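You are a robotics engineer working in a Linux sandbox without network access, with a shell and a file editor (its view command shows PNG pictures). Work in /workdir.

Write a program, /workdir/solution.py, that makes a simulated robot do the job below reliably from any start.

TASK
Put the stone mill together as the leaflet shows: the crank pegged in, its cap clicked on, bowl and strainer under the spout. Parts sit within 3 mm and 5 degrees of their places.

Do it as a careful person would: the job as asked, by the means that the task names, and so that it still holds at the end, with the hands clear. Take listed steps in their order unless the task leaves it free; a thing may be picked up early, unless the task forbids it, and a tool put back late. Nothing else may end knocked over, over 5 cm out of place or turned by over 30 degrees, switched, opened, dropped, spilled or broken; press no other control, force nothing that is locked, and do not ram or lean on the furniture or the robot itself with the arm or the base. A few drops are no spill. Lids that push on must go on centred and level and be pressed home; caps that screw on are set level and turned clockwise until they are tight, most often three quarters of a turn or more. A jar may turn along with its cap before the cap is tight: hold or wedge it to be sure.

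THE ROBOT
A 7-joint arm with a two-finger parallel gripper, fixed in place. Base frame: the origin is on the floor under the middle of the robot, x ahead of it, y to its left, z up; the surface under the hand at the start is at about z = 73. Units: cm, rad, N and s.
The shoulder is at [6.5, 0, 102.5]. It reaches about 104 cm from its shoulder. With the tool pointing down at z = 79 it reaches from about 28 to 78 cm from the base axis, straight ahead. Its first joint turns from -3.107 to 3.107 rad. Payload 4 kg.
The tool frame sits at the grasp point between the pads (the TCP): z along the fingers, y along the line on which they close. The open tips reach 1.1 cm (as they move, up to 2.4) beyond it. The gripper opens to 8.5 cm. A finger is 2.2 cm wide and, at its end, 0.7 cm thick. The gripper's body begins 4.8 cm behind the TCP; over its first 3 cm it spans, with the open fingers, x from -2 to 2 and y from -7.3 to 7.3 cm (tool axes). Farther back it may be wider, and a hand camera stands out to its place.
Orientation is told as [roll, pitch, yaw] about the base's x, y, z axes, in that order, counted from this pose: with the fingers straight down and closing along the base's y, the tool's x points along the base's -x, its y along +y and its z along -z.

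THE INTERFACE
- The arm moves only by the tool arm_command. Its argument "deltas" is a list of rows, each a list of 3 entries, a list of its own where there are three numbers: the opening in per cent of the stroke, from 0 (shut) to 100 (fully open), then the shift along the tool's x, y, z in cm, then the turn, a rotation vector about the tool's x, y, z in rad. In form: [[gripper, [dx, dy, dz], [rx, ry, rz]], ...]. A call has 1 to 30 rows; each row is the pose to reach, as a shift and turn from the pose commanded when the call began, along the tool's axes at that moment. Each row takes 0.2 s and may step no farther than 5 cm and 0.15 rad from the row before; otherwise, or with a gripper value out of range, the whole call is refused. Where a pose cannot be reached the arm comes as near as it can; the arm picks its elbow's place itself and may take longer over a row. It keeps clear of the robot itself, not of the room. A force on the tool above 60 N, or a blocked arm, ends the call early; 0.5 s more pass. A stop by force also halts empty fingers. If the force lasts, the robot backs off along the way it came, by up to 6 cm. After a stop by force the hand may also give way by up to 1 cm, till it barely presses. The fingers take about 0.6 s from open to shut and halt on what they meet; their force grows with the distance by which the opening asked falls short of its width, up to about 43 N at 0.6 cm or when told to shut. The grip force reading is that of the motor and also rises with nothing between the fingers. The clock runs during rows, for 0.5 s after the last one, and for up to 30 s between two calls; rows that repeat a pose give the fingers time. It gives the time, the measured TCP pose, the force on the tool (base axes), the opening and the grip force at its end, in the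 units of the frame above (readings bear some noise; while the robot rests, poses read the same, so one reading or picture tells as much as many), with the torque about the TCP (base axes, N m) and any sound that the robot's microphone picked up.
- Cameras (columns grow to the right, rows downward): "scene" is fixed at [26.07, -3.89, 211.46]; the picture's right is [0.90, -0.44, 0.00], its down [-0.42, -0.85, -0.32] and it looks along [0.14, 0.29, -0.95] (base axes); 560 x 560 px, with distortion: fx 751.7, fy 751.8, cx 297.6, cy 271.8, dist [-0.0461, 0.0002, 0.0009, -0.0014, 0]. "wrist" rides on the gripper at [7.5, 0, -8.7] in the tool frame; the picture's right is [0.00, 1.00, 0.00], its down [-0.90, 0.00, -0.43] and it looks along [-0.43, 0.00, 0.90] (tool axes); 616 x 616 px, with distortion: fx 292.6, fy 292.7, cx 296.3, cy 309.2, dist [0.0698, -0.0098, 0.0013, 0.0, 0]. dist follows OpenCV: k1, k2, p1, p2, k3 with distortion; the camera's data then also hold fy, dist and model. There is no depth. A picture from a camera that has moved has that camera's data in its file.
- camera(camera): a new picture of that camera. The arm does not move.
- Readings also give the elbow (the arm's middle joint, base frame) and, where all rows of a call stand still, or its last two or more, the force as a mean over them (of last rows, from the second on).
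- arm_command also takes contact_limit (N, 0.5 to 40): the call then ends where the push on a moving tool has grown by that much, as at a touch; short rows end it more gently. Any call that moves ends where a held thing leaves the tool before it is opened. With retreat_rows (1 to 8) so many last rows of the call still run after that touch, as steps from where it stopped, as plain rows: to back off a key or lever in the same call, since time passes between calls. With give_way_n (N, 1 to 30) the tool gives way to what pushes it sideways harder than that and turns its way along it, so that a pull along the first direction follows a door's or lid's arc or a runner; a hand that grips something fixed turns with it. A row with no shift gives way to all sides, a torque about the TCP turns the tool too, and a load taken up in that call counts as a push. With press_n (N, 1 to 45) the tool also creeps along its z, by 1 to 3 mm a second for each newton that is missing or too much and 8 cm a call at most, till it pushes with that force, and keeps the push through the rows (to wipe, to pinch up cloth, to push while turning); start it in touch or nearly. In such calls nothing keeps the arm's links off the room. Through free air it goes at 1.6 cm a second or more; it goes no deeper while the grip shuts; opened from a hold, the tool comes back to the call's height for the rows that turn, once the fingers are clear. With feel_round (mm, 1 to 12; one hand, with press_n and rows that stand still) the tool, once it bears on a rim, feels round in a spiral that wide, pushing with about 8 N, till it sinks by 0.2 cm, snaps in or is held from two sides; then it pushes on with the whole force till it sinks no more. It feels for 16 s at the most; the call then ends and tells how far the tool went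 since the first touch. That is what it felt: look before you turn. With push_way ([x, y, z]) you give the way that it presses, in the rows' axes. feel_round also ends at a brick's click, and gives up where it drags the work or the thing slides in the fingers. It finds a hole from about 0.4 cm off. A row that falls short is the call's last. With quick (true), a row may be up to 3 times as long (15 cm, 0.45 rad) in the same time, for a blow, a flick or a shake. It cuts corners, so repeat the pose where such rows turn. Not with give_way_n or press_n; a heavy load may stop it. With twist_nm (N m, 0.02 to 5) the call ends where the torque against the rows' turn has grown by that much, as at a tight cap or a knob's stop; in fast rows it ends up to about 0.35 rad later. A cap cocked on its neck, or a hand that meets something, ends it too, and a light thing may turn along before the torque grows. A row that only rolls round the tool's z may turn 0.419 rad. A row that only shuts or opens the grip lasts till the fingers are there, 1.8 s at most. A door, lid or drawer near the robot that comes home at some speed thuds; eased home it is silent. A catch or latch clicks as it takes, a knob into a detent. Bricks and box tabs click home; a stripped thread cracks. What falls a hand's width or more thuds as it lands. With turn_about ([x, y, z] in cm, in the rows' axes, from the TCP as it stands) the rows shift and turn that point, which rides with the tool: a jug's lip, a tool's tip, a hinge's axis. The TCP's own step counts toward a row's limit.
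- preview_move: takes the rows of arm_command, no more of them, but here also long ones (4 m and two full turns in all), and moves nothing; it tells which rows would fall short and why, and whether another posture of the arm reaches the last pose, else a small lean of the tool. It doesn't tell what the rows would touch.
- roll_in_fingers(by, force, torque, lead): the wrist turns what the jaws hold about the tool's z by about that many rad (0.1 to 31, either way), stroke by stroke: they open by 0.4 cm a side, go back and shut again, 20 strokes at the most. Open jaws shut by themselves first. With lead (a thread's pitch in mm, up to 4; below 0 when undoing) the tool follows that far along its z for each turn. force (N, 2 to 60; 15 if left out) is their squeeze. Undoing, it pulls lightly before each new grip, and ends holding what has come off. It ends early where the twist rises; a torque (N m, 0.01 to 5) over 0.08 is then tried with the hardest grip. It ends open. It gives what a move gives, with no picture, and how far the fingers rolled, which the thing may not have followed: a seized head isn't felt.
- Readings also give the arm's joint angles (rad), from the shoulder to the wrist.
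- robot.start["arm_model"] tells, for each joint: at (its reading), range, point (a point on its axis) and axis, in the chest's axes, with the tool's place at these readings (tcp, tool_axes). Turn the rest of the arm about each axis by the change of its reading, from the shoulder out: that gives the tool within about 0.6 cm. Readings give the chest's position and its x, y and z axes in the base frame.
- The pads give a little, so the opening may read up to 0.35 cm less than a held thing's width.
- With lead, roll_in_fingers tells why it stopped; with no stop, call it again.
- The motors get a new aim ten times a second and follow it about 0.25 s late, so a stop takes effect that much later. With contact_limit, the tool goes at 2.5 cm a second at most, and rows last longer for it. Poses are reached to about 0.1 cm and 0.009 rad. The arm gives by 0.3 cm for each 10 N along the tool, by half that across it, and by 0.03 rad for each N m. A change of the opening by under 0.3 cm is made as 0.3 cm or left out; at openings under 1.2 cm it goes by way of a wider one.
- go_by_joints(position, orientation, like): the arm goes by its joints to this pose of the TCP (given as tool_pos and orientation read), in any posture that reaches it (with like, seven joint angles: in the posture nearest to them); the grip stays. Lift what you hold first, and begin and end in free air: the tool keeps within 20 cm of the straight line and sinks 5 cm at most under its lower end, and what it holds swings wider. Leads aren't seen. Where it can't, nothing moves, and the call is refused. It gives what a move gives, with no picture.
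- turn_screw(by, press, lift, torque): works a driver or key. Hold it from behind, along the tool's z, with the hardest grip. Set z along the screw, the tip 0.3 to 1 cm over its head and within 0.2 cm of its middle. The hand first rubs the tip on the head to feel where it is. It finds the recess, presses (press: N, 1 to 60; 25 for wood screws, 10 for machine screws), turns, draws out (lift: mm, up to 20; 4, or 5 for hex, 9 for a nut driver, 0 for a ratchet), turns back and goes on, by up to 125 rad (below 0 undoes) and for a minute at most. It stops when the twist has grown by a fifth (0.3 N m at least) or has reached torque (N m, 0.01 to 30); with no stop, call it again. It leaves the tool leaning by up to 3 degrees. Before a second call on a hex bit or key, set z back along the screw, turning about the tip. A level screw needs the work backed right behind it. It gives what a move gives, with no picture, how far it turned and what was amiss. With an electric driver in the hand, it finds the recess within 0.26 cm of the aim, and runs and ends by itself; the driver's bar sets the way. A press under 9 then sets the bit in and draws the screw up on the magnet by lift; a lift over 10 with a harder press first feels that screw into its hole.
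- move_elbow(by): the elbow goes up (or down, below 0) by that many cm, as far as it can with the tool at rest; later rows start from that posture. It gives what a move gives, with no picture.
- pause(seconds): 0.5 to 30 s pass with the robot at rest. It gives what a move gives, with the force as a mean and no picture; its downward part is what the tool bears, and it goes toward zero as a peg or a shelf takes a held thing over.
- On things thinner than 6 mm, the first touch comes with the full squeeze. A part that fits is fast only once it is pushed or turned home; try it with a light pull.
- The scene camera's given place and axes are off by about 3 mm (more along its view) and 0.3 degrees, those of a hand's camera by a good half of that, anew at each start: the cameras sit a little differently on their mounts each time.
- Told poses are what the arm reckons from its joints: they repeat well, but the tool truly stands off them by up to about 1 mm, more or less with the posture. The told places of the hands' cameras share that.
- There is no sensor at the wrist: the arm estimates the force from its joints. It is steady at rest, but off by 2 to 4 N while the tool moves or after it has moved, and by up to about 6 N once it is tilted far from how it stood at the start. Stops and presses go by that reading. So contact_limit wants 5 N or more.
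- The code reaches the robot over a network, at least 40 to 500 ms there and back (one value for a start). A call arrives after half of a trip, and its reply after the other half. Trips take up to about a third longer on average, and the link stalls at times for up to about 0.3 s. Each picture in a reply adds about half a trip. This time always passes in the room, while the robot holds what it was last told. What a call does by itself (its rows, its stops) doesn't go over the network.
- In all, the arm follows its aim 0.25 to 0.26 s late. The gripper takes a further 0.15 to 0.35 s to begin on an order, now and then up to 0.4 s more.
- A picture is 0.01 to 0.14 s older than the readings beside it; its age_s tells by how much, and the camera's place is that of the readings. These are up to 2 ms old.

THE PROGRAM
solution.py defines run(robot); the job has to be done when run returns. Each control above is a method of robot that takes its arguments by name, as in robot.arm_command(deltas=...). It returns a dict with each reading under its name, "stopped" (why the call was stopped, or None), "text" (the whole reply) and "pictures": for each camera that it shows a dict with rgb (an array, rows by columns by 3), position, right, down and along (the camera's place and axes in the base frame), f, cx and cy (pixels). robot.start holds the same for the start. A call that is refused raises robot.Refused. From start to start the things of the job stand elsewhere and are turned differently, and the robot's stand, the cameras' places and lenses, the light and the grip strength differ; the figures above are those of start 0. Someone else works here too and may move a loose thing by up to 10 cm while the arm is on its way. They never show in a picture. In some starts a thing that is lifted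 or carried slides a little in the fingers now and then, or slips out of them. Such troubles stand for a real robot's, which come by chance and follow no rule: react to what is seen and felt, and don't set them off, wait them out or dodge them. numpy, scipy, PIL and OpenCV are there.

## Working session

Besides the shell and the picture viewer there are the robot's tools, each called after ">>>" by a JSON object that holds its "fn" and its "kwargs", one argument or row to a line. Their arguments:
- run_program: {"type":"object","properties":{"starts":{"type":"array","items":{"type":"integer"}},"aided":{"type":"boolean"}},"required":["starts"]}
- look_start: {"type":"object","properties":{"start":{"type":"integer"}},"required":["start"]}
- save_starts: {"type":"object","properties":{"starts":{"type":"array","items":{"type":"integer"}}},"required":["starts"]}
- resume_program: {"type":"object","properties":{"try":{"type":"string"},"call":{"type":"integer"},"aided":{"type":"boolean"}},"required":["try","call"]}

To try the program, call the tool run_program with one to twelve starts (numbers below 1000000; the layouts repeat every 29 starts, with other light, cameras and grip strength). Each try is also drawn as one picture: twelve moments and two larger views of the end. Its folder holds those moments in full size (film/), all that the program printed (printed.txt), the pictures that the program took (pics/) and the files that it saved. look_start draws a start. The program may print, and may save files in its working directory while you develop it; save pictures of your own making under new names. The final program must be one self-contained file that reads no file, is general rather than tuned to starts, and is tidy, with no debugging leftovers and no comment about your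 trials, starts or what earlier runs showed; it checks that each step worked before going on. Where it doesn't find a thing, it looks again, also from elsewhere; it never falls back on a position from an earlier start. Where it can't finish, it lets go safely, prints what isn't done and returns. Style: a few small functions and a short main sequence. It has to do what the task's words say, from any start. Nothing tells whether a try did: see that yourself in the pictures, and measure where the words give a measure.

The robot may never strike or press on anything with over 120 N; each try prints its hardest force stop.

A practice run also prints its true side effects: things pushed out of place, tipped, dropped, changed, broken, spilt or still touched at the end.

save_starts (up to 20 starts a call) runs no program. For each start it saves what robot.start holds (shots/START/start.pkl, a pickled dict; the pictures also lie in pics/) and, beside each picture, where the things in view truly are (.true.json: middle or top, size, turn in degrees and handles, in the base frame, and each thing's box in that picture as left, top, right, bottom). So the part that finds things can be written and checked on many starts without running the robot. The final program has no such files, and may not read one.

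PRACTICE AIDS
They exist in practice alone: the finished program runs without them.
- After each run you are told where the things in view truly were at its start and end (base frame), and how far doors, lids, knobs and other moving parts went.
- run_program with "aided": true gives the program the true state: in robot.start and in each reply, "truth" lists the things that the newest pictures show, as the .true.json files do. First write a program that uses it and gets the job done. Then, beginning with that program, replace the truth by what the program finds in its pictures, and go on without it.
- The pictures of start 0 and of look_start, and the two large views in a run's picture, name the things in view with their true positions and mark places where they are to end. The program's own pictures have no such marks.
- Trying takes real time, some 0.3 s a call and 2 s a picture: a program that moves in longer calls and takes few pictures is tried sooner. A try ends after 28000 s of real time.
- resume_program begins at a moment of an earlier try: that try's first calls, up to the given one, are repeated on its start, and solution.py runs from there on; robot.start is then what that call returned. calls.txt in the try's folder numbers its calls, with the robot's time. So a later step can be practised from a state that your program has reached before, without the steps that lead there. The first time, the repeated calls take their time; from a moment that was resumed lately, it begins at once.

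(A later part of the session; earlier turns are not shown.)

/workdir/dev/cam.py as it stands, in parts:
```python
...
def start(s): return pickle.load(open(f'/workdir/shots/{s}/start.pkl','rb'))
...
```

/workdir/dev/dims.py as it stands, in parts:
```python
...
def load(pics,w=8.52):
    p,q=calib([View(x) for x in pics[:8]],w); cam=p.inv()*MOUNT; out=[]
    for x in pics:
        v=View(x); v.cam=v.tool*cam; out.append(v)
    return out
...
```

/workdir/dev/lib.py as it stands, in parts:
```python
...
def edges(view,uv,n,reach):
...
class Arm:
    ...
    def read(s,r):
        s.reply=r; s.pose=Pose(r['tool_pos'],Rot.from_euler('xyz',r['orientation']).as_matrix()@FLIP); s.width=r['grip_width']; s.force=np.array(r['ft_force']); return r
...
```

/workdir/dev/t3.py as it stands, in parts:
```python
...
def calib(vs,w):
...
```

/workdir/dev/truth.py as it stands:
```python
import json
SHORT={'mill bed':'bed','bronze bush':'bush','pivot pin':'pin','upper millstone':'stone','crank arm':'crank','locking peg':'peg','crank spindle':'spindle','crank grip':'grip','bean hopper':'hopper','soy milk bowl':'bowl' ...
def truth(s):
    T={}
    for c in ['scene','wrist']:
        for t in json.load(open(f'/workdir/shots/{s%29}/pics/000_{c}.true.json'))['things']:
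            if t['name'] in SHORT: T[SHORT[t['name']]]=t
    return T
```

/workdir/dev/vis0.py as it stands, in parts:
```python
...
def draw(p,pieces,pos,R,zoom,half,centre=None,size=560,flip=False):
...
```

View /workdir/start0/pics/000_scene.png

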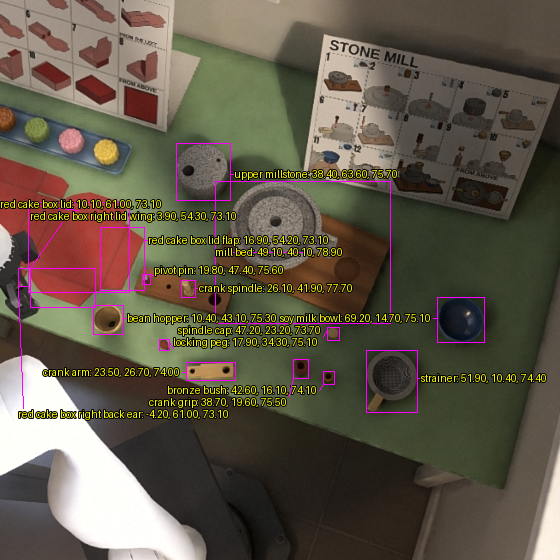

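```bash
cd /workdir && python3 -c "
import sys; sys.path.insert(0,'dev')
from truth import *
import numpy as np
t=truth(0)
for k,v in t.items(): print(k,v)
print()
for s in range(29):
    t=truth(s); 
    b=t['bed']; y=np.radians(b['yaw']); c=np.array(b['centre'][:2])-5.5*np.array([np.cos(y),np.sin(y)])
    f=lambda p:'%2.0f/%4.0f'%(np.hypot(p[0]-6,p[1]),np.degrees(np.arctan2(p[1],p[0]-6)))
    print(s,'bed',f(c),'yaw %4.0f'%b['yaw'],' '.join('%s %s'%(k[:3],f(t[k]['centre'])) for k in ['stone','crank','bush','pin','peg','spindle','grip','cap','hopper','bowl','strainer'] if k in t))
"; ls runs; cat dev/dims.py dev/dims2.py
```

```text
bed {'name': 'mill bed', 'centre': [49.1, 40.1, 78.9], 'size': [30.0, 17.6, 11.8], 'yaw': -49.0, 'tilt': 0, 'foot_top_z': [73.0, 84.8], 'box': [175, 415, 358, 526]}
bush {'name': 'bronze bush', 'centre': [42.6, 16.1, 74.1], 'size': [2.0, 2.0, 2.2], 'yaw': 60.0, 'tilt': 0, 'foot_top_z': [73.0, 75.2]}
pin {'name': 'pivot pin', 'centre': [19.8, 47.4, 75.6], 'size': [1.0, 1.0, 4.4], 'yaw': -42.0, 'tilt': 0, 'foot_top_z': [73.4, 77.8], 'box': [304, 351, 312, 367]}
stone {'name': 'upper millstone', 'centre': [38.4, 63.6, 75.7], 'size': [10.0, 10.0, 5.4], 'yaw': 175.0, 'tilt': 0, 'foot_top_z': [73.0, 78.4], 'box': [369, 415, 434, 487]}
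crank {'name': 'crank arm', 'centre': [23.5, 26.7, 74.0], 'size': [8.8, 2.6, 1.9], 'yaw': 156.0, 'tilt': 0, 'foot_top_z': [73.0, 74.9], 'box': [159, 343, 186, 369]}
peg {'name': 'locking peg', 'centre': [17.9, 34.3, 75.1], 'size': [1.6, 1.6, 4.3], 'yaw': 3.0, 'tilt': 0, 'foot_top_z': [73.0, 77.3], 'box': [205, 332, 221, 355]}
spindle {'name': 'crank spindle', 'centre': [26.1, 41.9, 77.7], 'size': [2.0, 2.0, 8.1], 'yaw': -42.0, 'tilt': 0, 'foot_top_z': [73.6, 81.7], 'box': [262, 384, 277, 425]}
grip {'name': 'crank grip', 'centre': [38.7, 19.6, 75.5], 'size': [2.6, 2.6, 5.0], 'yaw': -168.0, 'tilt': 0, 'foot_top_z': [73.0, 78.0]}
hopper {'name': 'bean hopper', 'centre': [10.4, 43.1, 75.3], 'size': [5.4, 5.4, 4.6], 'yaw': -134.0, 'tilt': 0, 'foot_top_z': [73.0, 77.6], 'box': [252, 277, 296, 319]}
bowl {'name': 'soy milk bowl', 'centre': [69.2, 14.7, 75.1], 'size': [8.8, 8.8, 4.2], 'yaw': -1.0, 'tilt': 0, 'foot_top_z': [73.0, 77.2]}
strainer {'name': 'strainer', 'centre': [51.9, 10.4, 74.4], 'size': [12.2, 9.2, 2.9], 'yaw': -148.0, 'tilt': 0, 'foot_top_z': [73.0, 75.9]}
cap {'name': 'spindle cap', 'centre': [47.2, 23.2, 73.7], 'size': [2.2, 2.2, 1.5], 'yaw': 10.0, 'tilt': 0, 'foot_top_z': [73.0, 74.5], 'box': [166, 467, 180, 483]}

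0 bed 59/  48 yaw  -49 sto 71/  63 cra 32/  57 bus 40/  24 pin 49/  74 peg 36/  71 spi 46/  64 gri 38/  31 cap 47/  29 hop 43/  84 bow 65/  13 str 47/  13
1 bed 65/  53 yaw  -52 sto 74/  69 cra 39/  45 bus 47/  55 pin 53/  77 peg 61/  73 spi 49/  68 gri 54/  26 cap 47/  27 hop 54/  82 bow 70/  26 str 47/  14
2 bed 64/  -7 yaw  -91 sto 69/  13 cra 40/  -6 bus 49/ -16 pin 43/  27 peg 45/   3 spi 40/  17 gri 51/  14 cap 64/ -33 hop 48/  35 bow 76/ -31 str 54/ -38
3 bed 66/  47 yaw  -45 sto 72/  62 cra 58/  21 bus 54/  56 pin 50/  65 peg 37/  46 spi 48/  55 gri 45/  22 cap 39/  54 hop 52/  74 bow 74/  13 str 61/   4
4 bed 61/  43 yaw  -46 sto 73/  59 cra 38/  43 bus 48/  24 pin 47/  57 peg 64/  61 spi 47/  47 gri 42/  20 cap 38/  30 hop 44/  76 bow 75/  17 str 58/   8
5 bed 69/  32 yaw -137 sto 59/  55 cra 41/  29 bus 48/  57 pin 43/  63 peg 62/  65 spi 41/  52 gri 56/  43 cap 63/  11 hop 32/  58 bow 70/  15 str 48/   4
6 bed 62/  34 yaw  -44 sto 66/  55 cra 59/  47 bus 38/  32 pin 44/  69 peg 55/  57 spi 42/  58 gri 48/  28 cap 55/  16 hop 43/  39 bow 76/  11 str 52/   2
7 bed 62/  41 yaw  -63 sto 69/  60 cra 38/  42 bus 40/  28 pin 45/  70 peg 54/  59 spi 43/  60 gri 33/  70 cap 61/  15 hop 46/  89 bow 67/   7 str 46/  12
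8 bed 46/  17 yaw  -90 sto 52/  36 cra 27/ -27 bus 28/  -2 pin 44/  50 peg 62/  31 spi 39/  41 gri 47/ -15 cap 46/ -21 hop 27/  22 bow 63/ -18 str 37/ -42
9 bed 66/  53 yaw  -43 sto 76/  69 cra 50/  33 bus 41/  55 pin 53/  77 peg 65/  71 spi 49/  68 gri 43/  24 cap 58/  26 hop 50/  85 bow 67/  26 str 56/  10
10 bed 61/  36 yaw  -51 sto 62/  56 cra 46/  20 bus 38/  74 pin 42/  63 peg 52/  53 spi 40/  51 gri 68/   3 cap 45/  32 hop 33/  36 bow 63/   8 str 56/  -2
11 bed 63/  51 yaw  -35 sto 64/  69 cra 50/  86 bus 46/  53 pin 53/  77 peg 41/  64 spi 49/  68 gri 44/  45 cap 57/  71 hop 60/  85 bow 72/  18 str 54/  17
12 bed 51/  43 yaw   47 sto 61/  63 cra 29/  30 bus 43/   5 pin 36/  75 peg 26/  58 spi 35/  62 gri 37/  31 cap 74/  21 hop 43/  17 bow 61/  26 str 60/   4
13 bed 57/  37 yaw  -49 sto 65/  55 cra 40/  25 bus 38/  33 pin 37/  66 peg 49/  63 spi 35/  53 gri 32/  75 cap 43/  55 hop 30/  37 bow 65/   2 str 46/   1
14 bed 57/  47 yaw  -43 sto 62/  66 cra 37/  19 bus 43/  32 pin 41/  60 peg 34/  56 spi 40/  48 gri 39/   1 cap 36/  70 hop 27/  53 bow 65/   5 str 50/  -1
15 bed 58/  47 yaw  -51 sto 72/  65 cra 38/  40 bus 37/  73 pin 46/  70 peg 50/  64 spi 42/  60 gri 37/  20 cap 59/  64 hop 47/  90 bow 68/  15 str 56/   8
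16 bed 53/  49 yaw  -35 sto 59/  68 cra 36/  51 bus 35/  33 pin 45/  82 peg 69/  72 spi 40/  73 gri 30/  38 cap 40/  27 hop 48/  77 bow 53/  10 str 42/   0
17 bed 61/  50 yaw  -53 sto 60/  72 cra 43/  38 bus 43/  88 pin 50/  81 peg 72/  64 spi 44/  74 gri 36/  35 cap 58/  22 hop 43/  55 bow 69/  23 str 50/  10
18 bed 65/  58 yaw  -56 sto 73/  74 cra 45/  44 bus 50/  67 pin 52/  84 peg 46/  83 spi 47/  76 gri 58/  28 cap 39/  58 hop 38/  78 bow 70/  28 str 46/  20
19 bed 66/  43 yaw  -44 sto 72/  67 cra 41/  56 bus 52/  32 pin 53/  73 peg 47/  45 spi 50/  65 gri 55/  57 cap 62/  61 hop 40/  32 bow 76/  21 str 49/  17
20 bed 57/  53 yaw  -45 sto 68/  68 cra 45/  84 bus 69/  52 pin 49/  80 peg 41/  89 spi 44/  71 gri 38/  76 cap 45/  15 hop 42/  57 bow 59/  10 str 36/  37
21 bed 67/  45 yaw  -68 sto 77/  62 cra 40/  47 bus 45/  46 pin 49/  69 peg 37/  29 spi 47/  60 gri 42/  35 cap 47/  38 hop 54/  78 bow 73/  13 str 46/  20
22 bed 66/  47 yaw  -43 sto 65/  63 cra 46/  37 bus 74/  59 pin 49/  65 peg 56/  66 spi 43/  57 gri 41/  25 cap 53/  28 hop 47/  79 bow 73/  15 str 54/  17
23 bed 62/  50 yaw  -48 sto 72/  68 cra 38/  74 bus 62/  70 pin 47/  78 peg 42/  51 spi 43/  69 gri 66/  76 cap 61/  66 hop 42/  63 bow 63/  19 str 47/  18
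24 bed 55/  42 yaw   55 sto 71/  64 cra 36/  65 bus 41/  39 pin 46/  75 peg 52/  66 spi 43/  65 gri 36/  44 cap 53/  25 hop 62/  77 bow 75/  16 str 60/  10
25 bed 59/  45 yaw  -49 sto 65/  62 cra 34/  56 bus 48/  22 pin 46/  62 peg 46/  35 spi 44/  52 gri 38/  72 cap 43/  14 hop 33/  30 bow 73/  18 str 60/  11
26 bed 64/  39 yaw -135 sto 73/  62 cra 60/  58 bus 54/  59 pin 44/  72 peg 37/  75 spi 40/  62 gri 47/  58 cap 34/  65 hop 42/  87 bow 64/  21 str 50/  12
27 bed 67/  47 yaw  -44 sto 68/  63 cra 55/  69 bus 43/  43 pin 53/  61 peg 51/  25 spi 52/  52 gri 45/  72 cap 50/  37 hop 40/  61 bow 71/  21 str 57/   5
28 bed 57/  41 yaw  -34 sto 70/  58 cra 36/  31 bus 52/  60 pin 36/  66 peg 54/  66 spi 36/  53 gri 44/  24 cap 47/   9 hop 39/  74 bow 68/  16 str 55/  -3
003_start14
004_start14
005_start16
006_start16
007_start16
008_start29
008_start30
008_start31
008_start32
008_start33
008_start34
008_start35
008_start36
008_start37
008_start38
import sys; sys.path.insert(0,'/workdir/dev')
from t3 import *
def load(pics,w=8.52):
    p,q=calib([View(x) for x in pics[:8]],w); cam=p.inv()*MOUNT; out=[]
    for x in pics:
        v=View(x); v.cam=v.tool*cam; out.append(v)
    return out
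def hull_dist(v,pts,obs):
    poly=cv2.convexHull((v.flat(pts)*v.f).astype('f4'))[:,0].astype(float); e=np.roll(poly,-1,0)-poly; k=np.linalg.norm(e,axis=1)>1e-3; poly,e=poly[k],e[k]; n=unit(np.c_[e[:,1],-e[:,0]])
    return (obs@n.T-(poly*n).sum(1)).max(1)
def dims(make,x0,items,sig=.3,reaches=(8,5,3,2),hide=True):
    """items: [(views,pose)], each with free x,y,yaw; each view gets a small offset"""
    x0=np.array(x0,float); n=len(x0); nv=sum(len(v) for v,_ in items); x=np.r_[x0,np.zeros(3*len(items)+3*nv)]
    def poses(x):
        out=[];k=n+3*len(items)
        for i,(vs,p) in enumerate(items):
            d=x[n+3*i:n+3*i+3]
            for v in vs: out.append((v,p.nudged(np.r_[d[:2],0,0,0,d[2]])+x[k:k+3])); k+=3
        return out
    for reach in reaches:
        sh=make(*x[:n]); obs=[]
        for v,p in poses(x):
            a,nn,i=outline(v,sh,p,blinds(v,8.5) if hide else ())
            if len(a)<5: obs.append((np.zeros((0,2)),i[:0])); continue
            uv=v.project(p(a)); off,st=edges(v,uv,nn,reach); k=st>5
            e=uv+off[:,None]*nn; K=np.array([[v.f[0],0,v.c[0]],[0,v.f[1],v.c[1]],[0,0,1]])
            obs.append((cv2.undistortPoints(e.reshape(-1,1,2),K,v.dist).reshape(-1,2)[k]*v.f,i[k]))
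        def res(x):
            sh=make(*x[:n]); P=sh.solids+sh.marks; r=[(x[:n]-x0)/sig,x[n:n+3*len(items)]/.3,x[n+3*len(items):]/.02]
            for (v,p),(o,i) in zip(poses(x),obs):
                r+=[hull_dist(v,p(P[j]),o[i==j]) for j in range(len(P)) if (i==j).any()]
            return np.concatenate(r)
        m=len(x)
        for it in range(3):
            r=res(x); J=np.column_stack([(res(x+e*.004)-r)/.004 for e in np.eye(m)])
            for sc in (reach/2,reach/4):
                d=np.zeros(m) if sc==reach/2 else d
                w=1/(1+((r+J@d)/sc)**2)**2; w[:m]=1; d=-np.linalg.solve((J.T*w)@J,(J.T*w)@r)
            x=x+d
    print('dims',x[:n],'med',np.median(abs(res(x)[m:])).round(2),'shift',[ (p.R.T@np.r_[x[n+3*i:n+3*i+2],0])[:2].round(2) for i,(vs,p) in enumerate(items)])
    return [show(v,make(*x[:n]),p) for v,p in poses(x)]
V4=pickle.load(open('runs/004_start14/views.pkl','rb')); V5=pickle.load(open('runs/005_start16/views.pkl','rb'))
W4=dict(zip(V4,load(list(V4.values())))); W5=dict(zip(V5,load(list(V5.values()))))
def tp(s,n,dx=0):
    t=truth(s)[n]; yaw=np.radians(t['yaw']); return upright(np.array([*t['centre'][:2],t['foot_top_z'][0]])+dx*heading(yaw),yaw)
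def it4(n,*ks,dx=0): return ([W4[k] for k in ks],tp(14,n,dx))
def it5(n,*ks,dx=0): return ([W5[k] for k in ks],tp(16,n,dx))
if __name__=='__main__':
    ims=[]
    print('bush'); ims+=dims(lambda r,c,h,b:Shape([lathe((r-c,0),(r,c),(r,h-c),(r-c,h))],[ring(b,h)]),[1,.1,2.2,.6],[it4('bush','bush_top','bush_obl'),it5('bush','bush')])[1:2]
    print('peg'); ims+=dims(lambda r,R,z,c,h:Shape([lathe((r-.08,0),(r,.08),(r,z)),lathe((R,z),(R,h-c),(R-c,h))]),[.38,.8,3,.2,4.3],[it4('peg','peg_obl','spindle_obl'),it5('peg','peg')])[2:]
    print('grip'); ims+=dims(lambda r,c,h,b:Shape([lathe((r-c,0),(r,c),(r,h-c),(r-c,h))],[ring(b,h)]),[1.3,.15,5,.8],[it4('grip','grip_obl','grip_top')])[:1]
    print('cap'); ims+=dims(lambda r,z,r2:Shape([lathe((r,0),(r,z),(r2,1.5))]),[1.1,1.1,.8],[it4('cap','cap_obl','pin_obl','bed_obl')])[:1]
    print('spindle'); ims+=dims(lambda R,z0,z1,r,h:Shape([lathe((R,z0),(R,z1)),lathe((r,z1),(r,h-.1),(r-.1,h))]),[1,1.8,2.1,.6,8.1],[it4('spindle','spindle_obl','spindle_top'),it5('spindle','spindle')])[2:]
    print('hopper'); ims+=dims(lambda r0,z0,r1,z1,R,ri:Shape([lathe((r0,0),(r0,z0)),lathe((r1,z0),(R,z1),(R,4.6))],[ring(ri,4.6)]),[1.1,1.2,1.4,3.9,2.7,2.4],[it4('hopper','hopper_obl','bed_obl','spindle_top'),it5('hopper','spindle')])[1::2]
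    print('crank'); ims+=dims(lambda x0,x1,x2,a,b,h,c,p,q,r,s:Shape([slab(x0,x1,a,0,h,.25,c),slab(1.4,x2,b,0,h,.15,.1)],[ring(r,h,p),ring(s,h,q)]),[-4.4,1.75,4.4,1.3,.95,1.9,.12,-3,3.2,.72,.52],[it4('crank','arm_obl','arm_top'),it5('crank','crank')],sig=.1)[:1]
    print('stone'); ims+=dims(lambda R,c,p,q,r,s,w,z0,z1:Shape([lathe((R,0),(R,5.4-c),(R-c,5.4))],[ring(r,5.4,p),ring(s,5.4,q)]),[5,.2,2.8,-3.6,1.2,.45,1,2.4,4.4],[it4('stone','stone_obl','stone_top'),it5('stone','stone')])[:1]
    print('socket'); ims+=dims(lambda w,z0,z1:Shape([lathe((5,0),(5,5.2),(4.8,5.4))],[ring(1.2,5.4,2.8),ring(.45,5.4,-3.6),np.array([[-np.sqrt(25-y*y),y,z] for y in (-w,0,w) for z in (z0,z1)])]),[1,2.4,4.4],[it4('stone','stone_obl'),it5('stone','stone')])[1:]
    print('strainer'); ims+=dims(lambda R,z,x0,x1,w,z0,z1,ri:Shape([lathe((R,z)),slab(x0,x1,w,z0,z1)],[ring(ri,z)]),[4.6,2.1,4.4,7.6,.8,1.9,2.9,3.55],[it4('strainer','strainer_obl','strainer_top','grip_obl','bowl_top',dx=-1.5)])[:1]
    print('bowl'); ims+=dims(lambda R,r,z,r0:Shape([lathe((r0,0),(r,z),(R,4.2))]),[4.4,4,2,2.3],[it4('bowl','bowl_obl','bowl_top','seat_obl')])[:1]
    cv2.imwrite('pics/a.png',tile(ims))
import sys; sys.path.insert(0,'/workdir/dev')
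from dims import *
S={s:load([l[0] for l in pickle.load(open(f'runs/008_start{s}/log.pkl','rb'))]) for s in (29,31,34,37)}
ims=[]
def bed(x0,x1,h,R,z0,z1,xs,ws,zs,r5,rh):
    return Shape([slab(x0,x1,8.8,0,h,1,.15),lathe((R-.3,z0),(R,z0+.3),(R,z1-.3),(R-.3,z1)),slab(7,xs,ws,zs,z1,.3,.2)],[ring(r5,11.8),ring(rh,11.8)])
ims+=dims(bed,[-9.5,20.5,1.6,8.4,8,11.2,12,1.9,9.3,5,1.03],[(S[s][3:],tp(s,'bed',-5.5)) for s in (29,34)]+[it4('bed','bed_top','bed_obl',dx=-5.5),it5('bed','bed',dx=-5.5)],sig=.4)[-8:][1::2]
ims+=dims(lambda x,r,z:Shape([slab(-9.5,20.5,8.8,0,1.6,1,.15)],[ring(r,z,x)]),[13.5,2.45,1.6],[it4('bed','seat_top','seat_obl',dx=-5.5),it5('bed','bed',dx=-5.5)])[:2]
ims+=dims(lambda a,b,c,d,e:Shape([slab(-9,9,2.5,0,2.4,.4,.1)],[ring(b,2.4,a),ring(d,2.4,c),ring(1,2.4+e,1.4)]),[6.2,1.2,-3,.45,.3],[it4('block','spindle_top','spindle_obl'),it5('block','spindle')])[:1]
ims+=dims(lambda h,d,y:Shape([np.array([[x,y+k*d,k*h] for x in (-21,21) for k in (0,1)])]),[26.5,13.5,-9.65],[(S[29][3:5]+[View(start(0)['pictures']['scene'])],upright([78.9,49.5,73],np.radians(-40))),(S[37][3:5]+[View(start(8)['pictures']['scene'])],upright([75.9,17.6,73],np.radians(-86)))],sig=1,hide=False)[:1]
cv2.imwrite('pics/a.png',tile(ims))
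```

```bash
cd /workdir && sed -i 's/^from dims import \*/from dims import *; from cam import start/; s/slab(-9.5,20.5,8.8,0,1.6,1,.15)\],\[ring(r,z,x)\]),\[13.5,2.45,1.6\]/slab(-9.5,20.5,8.8,0,2,1,.15)],[ring(r,z,x)]),[14.6,2.5,2]/' dev/dims2.py && time python3 dev/dims2.py
```

```text
dims [-9.513 20.461  2.034  8.376  7.83  11.378 11.59   1.727  8.989  4.983  1.058] med 0.17 shift [array([ 0.05, -0.02]), array([-0.01,  0.02]), array([-0.02,  0.09]), array([0.05, 0.03])]
dims [14.728  2.506  1.886] med 0.14 shift [array([-0.07,  0.1 ]), array([-0.,  0.])]
dims [ 6.391  1.21  -2.784  0.449  0.441] med 0.16 shift [array([-0.04,  0.07]), array([-0.02, -0.  ])]
dims [23.897 14.364 -9.325] med 0.47 shift [array([0.16, 0.14]), array([-0.22, -0.11])]
real	0m10.930s
user	0m11.332s
sys	0m0.567s
```

View /workdir/pics/a.png

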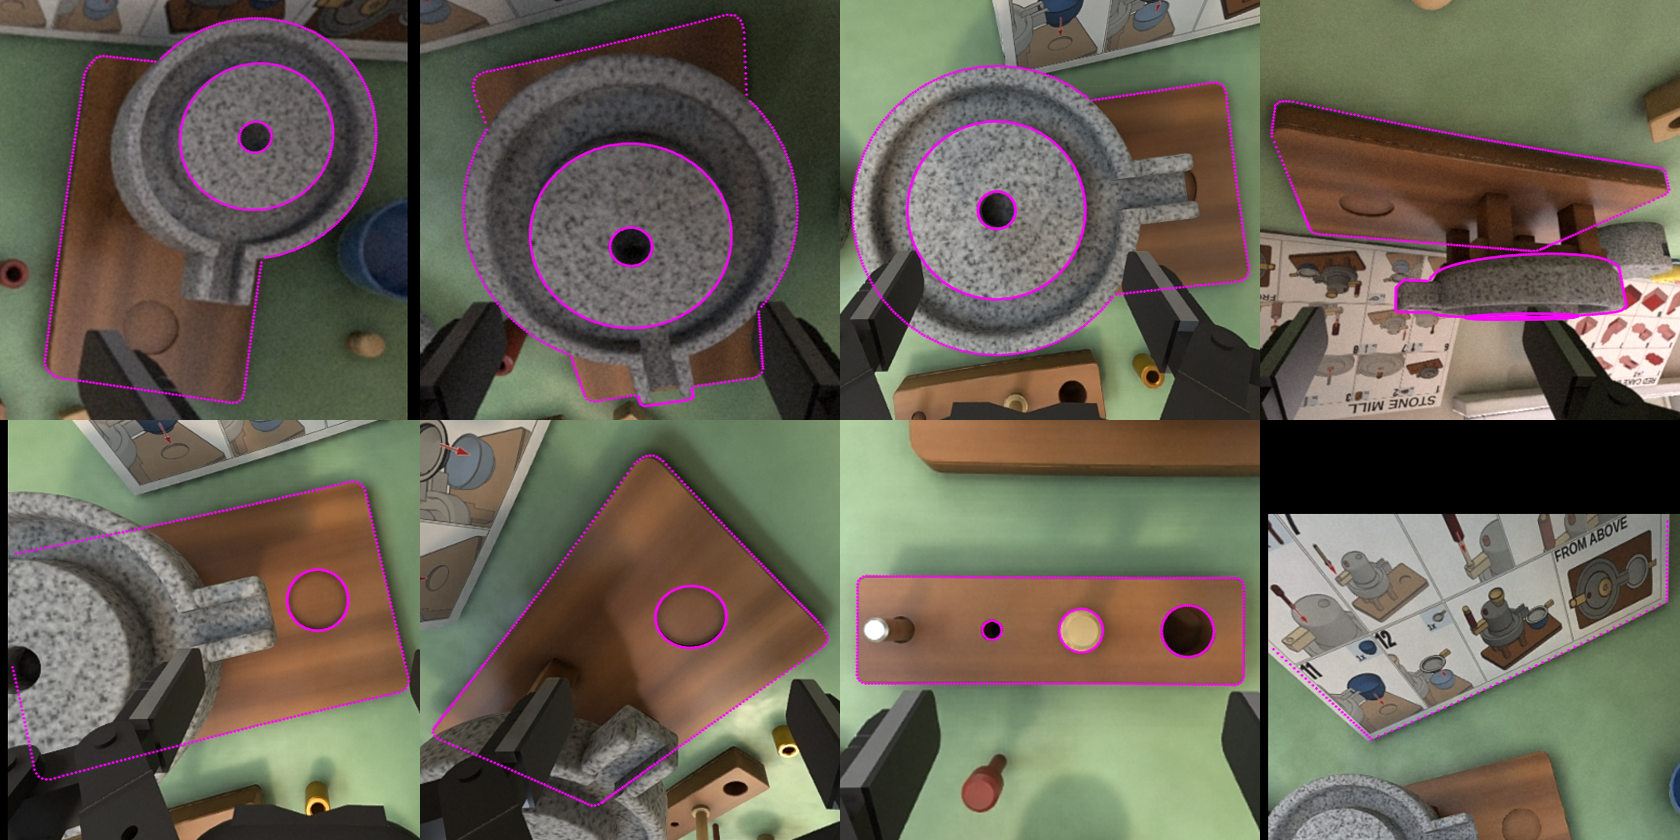

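```bash
cd /workdir
python3 -c "
import sys; sys.path.insert(0,'dev')
from truth import *; from cam import *
import numpy as np, json
s=start(0); print(s.keys()); m=s['arm_model']
print(json.dumps(m)[:1500])
for s in range(29):
    t=truth(s); b=t['stone']; y=np.radians(b['yaw']); c=np.array(b['centre'][:2])-1.23*np.array([np.cos(y),np.sin(y)])
    B=t['bed']; yb=np.radians(B['yaw']); cb=np.array(B['centre'][:2])-6.73*np.array([np.cos(yb),np.sin(yb)])
    L=t.get('leaflet')
    print(s,'stone tcp r %.1f rel yaw %4.0f | place r %.1f'%(np.hypot(c[0]-6,c[1]),(b['yaw']-np.degrees(np.arctan2(c[1],c[0]-6))+180)%360-180,np.hypot(cb[0]-6,cb[1])),[(k,t[k]['foot_top_z'][0],t[k]['tilt']) for k in t if k not in('pin','spindle') and (t[k]['foot_top_z'][0]!=73 or t[k]['tilt'])], L and (L['centre'],L['yaw']))
"
```

```text
dict_keys(['stopped', 'text', 'time_s', 'tool_pos', 'orientation', 'ft_force', 'ft_torque', 'grip_width', 'gripper_force', 'joint angles', 'elbow', 'chest position', 'chest axes', 'pictures', 'arm_model'])
{"at": [1.60256, 0.38485, -0.0281, 1.47288, 0.011, 1.28369, 1.51023], "range": [[-3.05433, 3.05433], [-2.19911, 2.19911], [-3.05433, 3.05433], [0.03491, 2.53073], [-3.05433, 3.05433], [-2.04204, 2.04204], [-3.05433, 3.05433]], "point": [[6.0, 0.0, -12.84], [6.54, 0.02, 0.0], [6.92, 7.93, 19.5], [6.04, 15.79, 39.01], [4.18, 35.7, 33.12], [3.55, 45.84, 30.12], [3.53, 45.85, 13.38]], "axis": [[0.0, 0.0, 1.0], [-0.9995, -0.0317, 0.0], [0.0119, -0.3752, -0.9269], [-0.9983, -0.0578, 0.0106], [0.0584, -0.9574, 0.2828], [-0.9981, -0.0609, 0.0], [0.0001, -0.0003, 1.0]], "slides": [false, false, false, false, false, false, false], "tcp": [3.53, 45.85, -0.83], "tool_axes": [[-1.0, -0.0004, 0.0001], [-0.0004, 1.0, 0.0003], [-0.0001, 0.0003, -1.0]]}
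0 stone tcp r 71.8 rel yaw  113 | place r 59.5 [] None
1 stone tcp r 73.7 rel yaw   54 | place r 65.7 [('hopper', 72.0, 25)] None
2 stone tcp r 69.1 rel yaw  -96 | place r 63.4 [('hopper', 73.3, 0)] None
3 stone tcp r 73.3 rel yaw  173 | place r 65.9 [('hopper', 73.3, 0)] None
4 stone tcp r 71.8 rel yaw   17 | place r 61.4 [] None
5 stone tcp r 59.8 rel yaw -141 | place r 69.8 [] None
6 stone tcp r 65.7 rel yaw -100 | place r 61.9 [] None
7 stone tcp r 68.9 rel yaw  -78 | place r 62.5 [('hopper', 73.3, 0)] None
8 stone tcp r 50.6 rel yaw   36 | place r 46.7 [] None
9 stone tcp r 75.0 rel yaw  -67 | place r 66.0 [] None
10 stone tcp r 61.5 rel yaw  -37 | place r 60.9 [] None
11 stone tcp r 65.4 rel yaw  157 | place r 63.1 [('hopper', 73.3, 0)] None
12 stone tcp r 61.9 rel yaw -167 | place r 49.3 [] None
13 stone tcp r 66.0 rel yaw -157 | place r 56.8 [] None
14 stone tcp r 62.8 rel yaw  174 | place r 57.0 [] ([77.0, 43.8, 86.3], -38.0)
15 stone tcp r 71.9 rel yaw  104 | place r 57.9 [('hopper', 73.3, 0)] None
16 stone tcp r 58.3 rel yaw  -33 | place r 52.9 [] None
17 stone tcp r 61.4 rel yaw -180 | place r 60.9 [] None
18 stone tcp r 74.0 rel yaw -136 | place r 65.6 [] None
19 stone tcp r 72.4 rel yaw -106 | place r 66.4 [] None
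20 stone tcp r 68.6 rel yaw  108 | place r 56.7 [] None
21 stone tcp r 77.6 rel yaw -115 | place r 67.6 [('hopper', 73.3, 0)] None
22 stone tcp r 63.4 rel yaw  -17 | place r 66.5 [] None
23 stone tcp r 72.9 rel yaw  124 | place r 62.2 [('hopper', 74.2, 0)] None
24 stone tcp r 69.6 rel yaw    2 | place r 54.1 [('hopper', 73.3, 0)] None
25 stone tcp r 64.1 rel yaw  -18 | place r 59.5 [] None
26 stone tcp r 72.9 rel yaw -100 | place r 64.8 [('hopper', 73.3, 0)] None
27 stone tcp r 67.7 rel yaw   62 | place r 66.9 [] None
28 stone tcp r 69.9 rel yaw   67 | place r 56.4 [] None
```

```bash
mkdir -p /workdir/src && cd /workdir/src && cat > a_geometry.py <<'E'
"""Puts the stone mill together in the order of its leaflet. Units: cm, rad, N."""
from collections import namedtuple
from functools import lru_cache

import cv2
import numpy as np
from scipy import ndimage
from scipy.spatial.transform import Rotation

X, Y, UP = np.eye(3)
TABLE = 73.0


# ---------------------------------------------------------------- geometry

def unit(v):
    return v / (np.linalg.norm(v, axis=-1, keepdims=True) + 1e-12)


def spin(vector):
    return Rotation.from_rotvec(vector).as_matrix()


def turn_of(matrix):
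    return Rotation.from_matrix(matrix).as_rotvec()


def heading(angle):
    return np.array([np.cos(angle), np.sin(angle), 0.0])


def wrap(angle):
    return (angle + np.pi) % (2 * np.pi) - np.pi


def around(count):
    return np.arange(count) * 2 * np.pi / count


class Pose:
    """A frame. pose(points) maps points out of it, a * b chains, pose + v shifts."""

    def __init__(self, p=(0, 0, 0), R=np.eye(3)):
        self.p, self.R = np.array(p, float), np.array(R, float)

    def __call__(self, points):
        return np.asarray(points, float) @ self.R.T + self.p

    def __mul__(self, other):
        return Pose(self(other.p), self.R @ other.R)

    def __add__(self, shift):
        return Pose(self.p + shift, self.R)

    def inv(self):
        return Pose(-self.R.T @ self.p, self.R.T)

    def nudged(self, step):
        return Pose(self.p + step[:3], spin(step[3:]) @ self.R)

    def turned(self, vector, about):
        return Pose(about + spin(vector) @ (self.p - about), spin(vector) @ self.R)

    @property
    def yaw(self):
        return np.arctan2(self.R[1, 0], self.R[0, 0])

    @property
    def tilt(self):
        return np.arccos(np.clip(self.R[2, 2], -1, 1))


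def upright(p, yaw=0.0):
    return Pose(p, spin(UP * yaw))


def hand(p, yaw, lean=0.0):
    """Tool pose, fingers down, with the camera side toward yaw and the tips leaning to it."""
    return Pose(p, spin(UP * yaw) @ np.diag([1.0, -1, -1]) @ spin(Y * lean))


FACETS = np.array([heading(a) * np.cos(e) + UP * np.sin(e) for a in around(16)
                   for e in np.radians([-55, -27, 0, 27, 55])] + [UP, -UP])


class Solid:
    """A convex piece: its corner points, and planes that enclose them."""

    def __init__(self, points, colour=None):
        self.points, self.colour = np.array(points, float), colour
        self.bounds = (self.points @ FACETS.T).max(0)
        self.middle = (self.points.max(0) + self.points.min(0)) / 2
        self.radius = np.linalg.norm(self.points - self.middle, axis=1).max()

    def apart(self, points):
        """How far the hull of these points keeps off, at least."""
        return ((points @ FACETS.T).min(0) - self.bounds).max()

    def hides(self, eye, points, margin):
        """Which points lie behind the solid, swollen by the margin, as seen from the eye."""
        rays, centre = points - eye, self.middle - eye
        hidden = np.linalg.norm(np.cross(unit(rays), centre), axis=1) < self.radius + margin
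        if hidden.any():
            slope = rays[hidden] @ FACETS.T + 1e-9
            meet = (self.bounds + margin - FACETS @ eye) / slope
            enter = np.where(slope < 0, meet, 0).max(1)
            hidden[hidden] = enter < np.where(slope > 0, meet, 1).min(1).clip(None, 1)
        return hidden


def gap(a, pose_a, b, pose_b):
    """A lower bound of the distance between two solids."""
    relative = pose_a.inv() * pose_b
    return max(a.apart(relative(b.points)), b.apart(relative.inv()(a.points)))


def ring(radius, z, x=0.0, y=0.0, count=64):
    a = around(count)
    return np.c_[x + radius * np.cos(a), y + radius * np.sin(a), np.full(count, z)]


def lathe(colour, *profile):
    return Solid(np.vstack([ring(r, z) for r, z in profile]), colour)


def slab(colour, x0, x1, half, z0, z1, corner=0.15, bevel=0.1):
    levels = ((z0, bevel), (z0 + bevel, 0), (z1 - bevel, 0), (z1, bevel))
    return Solid(np.vstack([ring(corner - cut, z, x, y, 12) for z, cut in levels
                            for x in (x0 + corner, x1 - corner)
                            for y in (corner - half, half - corner)]), colour)


E
cat > b_things.py <<'E'
# ---------------------------------------------------------------- the things

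Shape = namedtuple("Shape", "solids marks", defaults=[()])

# Each thing stands on z = 0 of its frame. Marks are the rims of holes and steps.
SHAPES = {
    "bed": Shape([slab("wood", -9.5, 20.5, 8.8, 0, 2, 1, 0.15),
                  lathe("granite", (8.08, 7.8), (8.38, 8.1), (8.38, 11.1), (8.08, 11.4)),
                  slab("granite", 7, 11.6, 1.73, 9, 11.4, 0.3, 0.2)],
                 [ring(4.98, 11.8), ring(1.05, 11.8), ring(2.5, 2, 14.7)]),
    "block": Shape([slab("wood", -9, 9, 2.5, 0, 2.4, 0.4)],
                   [ring(1.2, 2.4, 6.4), ring(0.45, 2.4, -2.8)]),
    "bush": Shape([lathe("bronze", (0.9, 0), (1, 0.1), (1, 2.1), (0.9, 2.2))], [ring(0.6, 2.2)]),
    "pin": Shape([lathe("steel", (0.4, 0), (0.5, 0.1), (0.5, 4.3), (0.4, 4.4))]),
    "stone": Shape([lathe("granite", (4.85, 0), (5, 0.15), (5, 5.2), (4.8, 5.4))],
                   [ring(1.2, 5.4, 2.7), ring(0.44, 5.4, -3.55)]),
    "crank": Shape([slab("pale", -4.4, 1.77, 1.3, 0, 1.9, 0.25, 0.12),
                    slab("pale", 1.4, 4.4, 0.96, 0, 1.9)],
                   [ring(0.72, 1.9, -3), ring(0.5, 1.9, 3.17)]),
    "peg": Shape([lathe("red", (0.3, 0), (0.38, 0.08), (0.38, 3.08)),
                  lathe("red", (0.79, 3.08), (0.79, 4.1), (0.62, 4.28))]),
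    "spindle": Shape([lathe("pale", (0.5, 0), (0.6, 0.1), (0.6, 1.8)),
                      lathe("pale", (1, 1.8), (1, 2.25)),
                      lathe("pale", (0.6, 2.25), (0.6, 8), (0.5, 8.1))]),
    "grip": Shape([lathe("red", (1.12, 0), (1.3, 0.18), (1.3, 4.82), (1.12, 5))], [ring(0.79, 5)]),
    "cap": Shape([lathe("pale", (1.09, 0), (1.09, 1.28), (0.88, 1.5))]),
    "hopper": Shape([lathe("pale", (1.08, 0), (1.08, 1.2)),
                     lathe("pale", (1.48, 1.2), (2.69, 3.6), (2.69, 4.6))], [ring(2.4, 4.6)]),
    "bowl": Shape([lathe("blue", (2.3, 0), (4, 2.2), (4.38, 4.2))]),
    "strainer": Shape([lathe("steel", (1.8, 0), (3.5, 2), (3.5, 2.1)),
                       lathe("steel", (4.56, 2.05), (4.56, 2.19)),
                       slab("pale", 4.35, 7.55, 0.8, 2.07, 2.95)], [ring(3.6, 2.19)]),
}


def tip_reach(width):
    """How far the finger tips stand beyond the TCP at this opening."""
    return 2.4 - 1.3 * (width / 8.5) ** 2


@lru_cache(None)
def gripper(width):
    """Solids in the tool frame: the two pads, the linkage, the body and the camera."""
    tip = tip_reach(width)
    face = np.vstack([ring(0.49, 0, x, tip - 0.49, 16)[:, :2] for x in (-0.61, 0.61)]
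                     + [[[-1.1, tip - 3.75], [1.1, tip - 3.75]]])
    pads = [Solid([[x, side * (width / 2 + y), z] for x, z in face for y in (0, 0.66)])
            for side in (-1, 1)]
    knuckle = [(0.5, 1.9), (0.85, 1.9), (3.1, 4.9), (3.1, 5.6), (0.5, 5.6)]
    links = [Solid([[x, side * (width / 2 + y), tip - back] for x in (-1.35, 1.35)
                    for y, back in knuckle]) for side in (-1, 1)]
    links += [Solid([[x, side * y, z] for x in (-2, 2) for y, z in
                     ((width / 2 + 0.3, tip - 4), (width / 2 + 3.1, tip - 5), (6.3, -7), (0.6, -7))])
              for side in (-1, 1)]
    return pads + links + [slab(None, -2, 2, 4, -8, -4.8),
                           lathe(None, (4.6, -34), (4.6, -8)),
                           slab(None, 4, 10.6, 2.6, -12.5, -8.9)]


E
cat > c_vision.py <<'E'
# ---------------------------------------------------------------- measuring in pictures

NOMINAL_MOUNT = Pose([7.54, 0, -8.82], [[0, -0.903, -0.4297], [1, 0, 0], [0, -0.4297, 0.903]])


class View:
    """A picture with its camera. A wrist picture also knows the tool that took it."""

    def __init__(self, picture, mount=None, width=None):
        self.rgb = picture["rgb"].astype(np.float32)
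        axes = np.array([picture["right"], picture["down"], picture["along"]]).T
        self.eye = Pose(picture["position"], spin(turn_of(axes)))
        self.focal = np.array([picture["f"], picture["fy"]])
        self.centre = np.array([picture["cx"], picture["cy"]])
        self.dist = np.array(picture["dist"], float)
        self.blinds = []
        if mount is not None:
            self.tool = self.eye * NOMINAL_MOUNT.inv()
            self.eye = self.tool * mount
            self.blinds = [(solid, self.tool) for solid in gripper(round(width, 1))[:7]]

    def flat(self, points):
        local = (points - self.eye.p) @ self.eye.R
        return local[..., :2] / np.maximum(local[..., 2:], 0.1)

    def project(self, points):
        x, y = np.moveaxis(self.flat(points), -1, 0)
        k1, k2, p1, p2 = self.dist[:4]
        r = np.minimum(x * x + y * y, 4)
        gain = 1 + k1 * r + k2 * r * r
        return np.stack([x * gain + 2 * p1 * x * y + p2 * (r + 2 * x * x),
                         y * gain + p1 * (r + 2 * y * y) + 2 * p2 * x * y], -1) * self.focal + self.centre

    def sees(self, points, others=()):
        """Which points are in the picture, and behind neither the gripper nor the others."""
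        pixels = self.project(points)
        seen = ((pixels > 4) & (pixels < len(self.rgb) - 5)).all(1)
        for solid, pose in self.blinds + list(others):
            back = pose.inv()
            seen &= ~solid.hides(back(self.eye.p), back(points), 0.02)
        return seen


def sample(image, pixels):
    pixels = pixels.astype(np.float32)
    return cv2.remap(image, pixels[..., 0], pixels[..., 1], cv2.INTER_CUBIC, borderMode=cv2.BORDER_REPLICATE)


def contour(view, points, pose):
    """Evenly spaced points of a convex piece's outline, with their outward normals in the picture."""
    flat = view.flat(pose(points)) * view.focal
    order = cv2.convexHull(flat.astype(np.float32), returnPoints=False)[:, 0]
    order = np.r_[order, order[0]]
    run = np.r_[0, np.cumsum(np.linalg.norm(np.diff(flat[order], axis=0), axis=1))] + 1e-9
    at = np.linspace(0, run[-1], int(np.clip(run[-1] / 1.5, 16, 300)), endpoint=False)
    before, here, after = (np.column_stack([np.interp((at + d) % run[-1], run, c) for c in points[order].T])
                           for d in (-1, 0, 1))
    along = unit(view.project(pose(after)) - view.project(pose(before)))
    return here, np.c_[along[:, 1], -along[:, 0]]


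def outline(view, shape, pose, others=()):
    """The points of a thing's edges that the view shows, and their normals."""
    found, eye = [], pose.inv()(view.eye.p)
    for piece in list(shape.solids) + list(shape.marks):
        solid = isinstance(piece, Solid)
        points, normals = contour(view, piece.points if solid else piece, pose)
        nearer = points + 0.15 * unit(eye - points)
        keep = view.sees(pose(nearer), others)
        for own in shape.solids:
            if own is not piece:
                keep &= ~own.hides(eye, nearer, 0.0)
                if solid and own.colour == piece.colour:
                    keep &= ~own.hides(eye, points + 3 * unit(points - eye), 0.03)
        found.append((points[keep], normals[keep]))
    return [np.vstack(column) for column in zip(*found)]


def nearest_edges(view, pixels, normals, reach):
    """Offset along each normal to the likeliest edge, and that edge's strength."""
    steps = np.arange(-reach - 1.5, reach + 1.6, 0.5)
    strips = sample(view.rgb, pixels[:, None] + steps[:, None] * normals[:, None])
    strips = ndimage.gaussian_filter1d(strips, 1.5, axis=0)
    slope = 2 * ndimage.gaussian_filter1d(strips, 1.2, axis=1, order=1)
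    grey = slope.mean(2, keepdims=True)
    edge = np.sqrt(grey[..., 0] ** 2 + 4 * ((slope - grey) ** 2).sum(2))
    peaks = edge * (edge == ndimage.maximum_filter1d(edge, 3, axis=1))
    peaks[:, :2] = peaks[:, -2:] = 0
    best = (np.sqrt(peaks) * np.exp(-0.5 * (steps / reach) ** 2)).argmax(1).clip(1, len(steps) - 2)
    rows = np.arange(len(best))
    a, b, c = (edge[rows, best + d] for d in (-1, 0, 1))
    return steps[best] + 0.25 * np.clip((a - c) / (a - 2 * b + c - 1e-6), -1, 1), peaks[rows, best]


def fit(views, shape, pose, slack, others=(), reaches=(8, 5, 3, 2, 2)):
    """Lays a thing's outline onto the pictures' edges.

    The rows of slack are the shifts and turns that the pose is likely to be off by.
    Returns the pose and the share of the outline that has an edge under it.
    """
    slack = np.diag(slack) if np.ndim(slack) == 1 else np.array(slack)
    amounts = np.zeros(len(slack))
    for reach in reaches:
        now, rows = pose.nudged(amounts @ slack), []
        for view in views:
            points, normals = outline(view, shape, now, others)
            if len(points) >= 8:
                pixels = view.project(now(points))
                moves = [((view.project(now.nudged(s * 1e-3)(points)) - pixels) * normals).sum(1) * 1e3
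                         for s in slack]
                rows.append(np.column_stack(moves + list(nearest_edges(view, pixels, normals, reach))))
        if not rows:
            return pose, 0.0
        rows = np.vstack(rows)
        moves, offsets, trust = rows[:, :-2], rows[:, -2], np.minimum(rows[:, -1] / 6, 1) ** 2
        step = np.zeros(len(slack))
        for scale in reach / np.arange(1, 5):
            weighted = moves.T * trust / (1 + ((offsets - moves @ step) / scale) ** 2) ** 2 / 4
            step = np.linalg.solve(weighted @ moves + np.eye(len(slack)), weighted @ offsets - amounts)
        amounts += step
    return pose.nudged(amounts @ slack), float(np.mean((trust > 0.3) & (abs(offsets - moves @ step) < 1)))


def calibrate(pictures, width):
    """The wrist camera's true place on the tool, from where it shows the open finger pads."""
    views = [View(picture) for picture in pictures]
    for view in views:
        view.eye = NOMINAL_MOUNT
    backs = [(Solid([[x, side * (width / 2 + y), z] for x in (-wide, wide) for y in (near, 2) for z in span]), Pose())
             for side in (-1, 1) for wide, near, span in ((1.2, 0.6, (0.1, -3)), (1.3, -0.1, (-2.4, -4)))]
    pose, _ = fit(views, Shape(gripper(width)[:2]), Pose(), [0.3, 0.3, 0.4, 0.003, 0.003, 0.003], backs)
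    return pose.inv() * NOMINAL_MOUNT


E
cat > /workdir/dev/draw.py <<'E'
def show(view,shape,pose,size=420,others=(),label=''):
    a,n=outline(view,shape,pose,others); uv=view.project(pose(a))
    allp=view.project(pose(np.vstack([s.points for s in shape.solids]))).clip(0,len(view.rgb))
    c=(allp.max(0)+allp.min(0))/2; z=min(7,size/((allp.max(0)-allp.min(0)).max()+36))
    M=np.array([[z,0,size/2-c[0]*z],[0,z,size/2-c[1]*z]]); im=cv2.warpAffine(np.clip(view.rgb[:,:,::-1]*1.2,0,255).astype('u1'),M,(size,size),flags=cv2.INTER_CUBIC)
    for q in uv*z+M[:,2]: cv2.circle(im,tuple(np.round(q*8).astype(int)),6,(255,0,255),-1,cv2.LINE_AA,3)
    cv2.putText(im,label,(4,16),0,.5,(0,255,255),1,cv2.LINE_AA)
    return im
def tile(ims,n=4):
    ims=list(ims)+[ims[0]*0]*(-len(ims)%n); return np.vstack([np.hstack(ims[i:i+n]) for i in range(0,len(ims),n)])
Pose.__repr__=lambda s:'(%.2f %.2f %.2f yaw %.1f tilt %.1f)'%(*s.p,np.degrees(s.yaw),np.degrees(s.tilt))
np.set_printoptions(precision=2,suppress=True,linewidth=170)
E
cat > /workdir/dev/env.py <<'E'
import glob,sys,pickle,os,time,json
sys.path.insert(0,'/workdir/dev')
exec(compile(''.join(open(f).read() for f in sorted(glob.glob('/workdir/src/*.py')))+open('/workdir/dev/draw.py').read(),'/workdir/dev/_all.py','exec'))
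open('/workdir/dev/_all.py','w').write(''.join(open(f).read() for f in sorted(glob.glob('/workdir/src/*.py')))+open('/workdir/dev/draw.py').read())
from truth import truth
E
cd /workdir && cat > dev/t4.py <<'E'
from env import *
import t3
ims=[]
for s in range(29,39):
    L=pickle.load(open(f'runs/008_start{s}/log.pkl','rb')); w=L[0][1]
    t0=time.time(); m=calibrate([l[0] for l in L[:5]],w); t1=time.time()
    p,q=t3.calib([t3.View(l[0]) for l in L[:5]],w); old=p.inv()*t3.MOUNT
    t=truth(s)['bed']; yaw=np.radians(t['yaw']); b=upright(np.array([*t['centre'][:2],73])-5.5*heading(yaw),yaw)
    R=[]
    for l in L[5:]:
        v=View(l[0],m,w); f,q=fit([v],SHAPES['bed'],b,[.5,.5,.5,0,0,.02]); R.append(np.r_[f(UP*11.8)-b(UP*11.8),q])
    print(s,m.p,m.p-old.p,'%.2f %.2f'%(t1-t0,time.time()-t1),*R)
    if s<31: ims+=[show(v,SHAPES['bed'],f,600)]
v=View(L[5][0],m,w); im=v.rgb[:,:,::-1].astype('u1').copy()
for sol in gripper(8.5)[:7]:
    a,n=contour(v,sol.points,v.tool)
    for q in v.project(v.tool(a)): cv2.circle(im,tuple(np.round(q).astype(int)),1,(0,255,255),-1)
ims.append(cv2.resize(im,(600,600)))
cv2.imwrite('pics/a.png',tile(ims,3))
E
python3 dev/t4.py
```

```text
29 [ 7.47   0.164 -8.381] [ 0.01  -0.006 -0.   ] 0.16 0.42 [-0.014  0.01   0.025  0.829] [ 0.    -0.09   0.035  0.871] [ 0.063 -0.103  0.023  0.906]
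30 [ 7.636  0.071 -9.233] [-0.     0.    -0.008] 0.16 0.43 [ 0.075  0.101 -0.056  0.822] [ 0.044  0.094 -0.037  0.866] [ 0.062  0.056 -0.011  0.883]
31 [ 7.613  0.195 -9.194] [-0.003 -0.001 -0.01 ] 0.13 0.42 [-0.092 -0.001 -0.089  0.863] [-0.135 -0.114 -0.082  0.881] [-0.054 -0.177 -0.109  0.898]
32 [ 7.596 -0.049 -8.453] [ 0.005 -0.007 -0.002] 0.15 0.42 [ 0.05   0.087 -0.143  0.855] [ 0.032 -0.001 -0.07   0.882] [ 0.082  0.017 -0.079  0.88 ]
33 [ 7.549  0.029 -9.253] [ 0.004  0.003 -0.006] 0.14 0.39 [ 0.008  0.104 -0.035  0.848] [ 0.016  0.072 -0.006  0.858] [0.05  0.083 0.006 0.912]
34 [ 7.321  0.155 -8.767] [ 0.011 -0.014 -0.003] 0.13 0.39 [-0.004  0.022 -0.036  0.88 ] [-0.034 -0.035  0.007  0.903] [ 0.031 -0.063 -0.01   0.882]
35 [ 7.468  0.165 -8.774] [ 0.012 -0.01  -0.   ] 0.13 0.38 [-0.031  0.079 -0.061  0.844] [-0.049  0.08  -0.055  0.858] [-0.052  0.028 -0.094  0.878]
36 [ 7.565 -0.071 -8.937] [ 0.008 -0.009 -0.006] 0.13 0.40 [-0.003  0.036 -0.014  0.824] [-0.014 -0.04  -0.012  0.883] [ 0.043 -0.056 -0.008  0.909]
37 [ 7.531  0.112 -8.752] [-0.001 -0.    -0.009] 0.16 0.42 [ 0.02   0.046 -0.048  0.759] [-0.019  0.003 -0.045  0.882] [ 0.019 -0.032 -0.052  0.908]
38 [ 7.584  0.098 -8.967] [0.003 0.005 0.001] 0.12 0.40 [-0.028  0.037 -0.086  0.833] [ 0.008 -0.016 -0.103  0.887] [ 0.066 -0.014 -0.1    0.911]
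```

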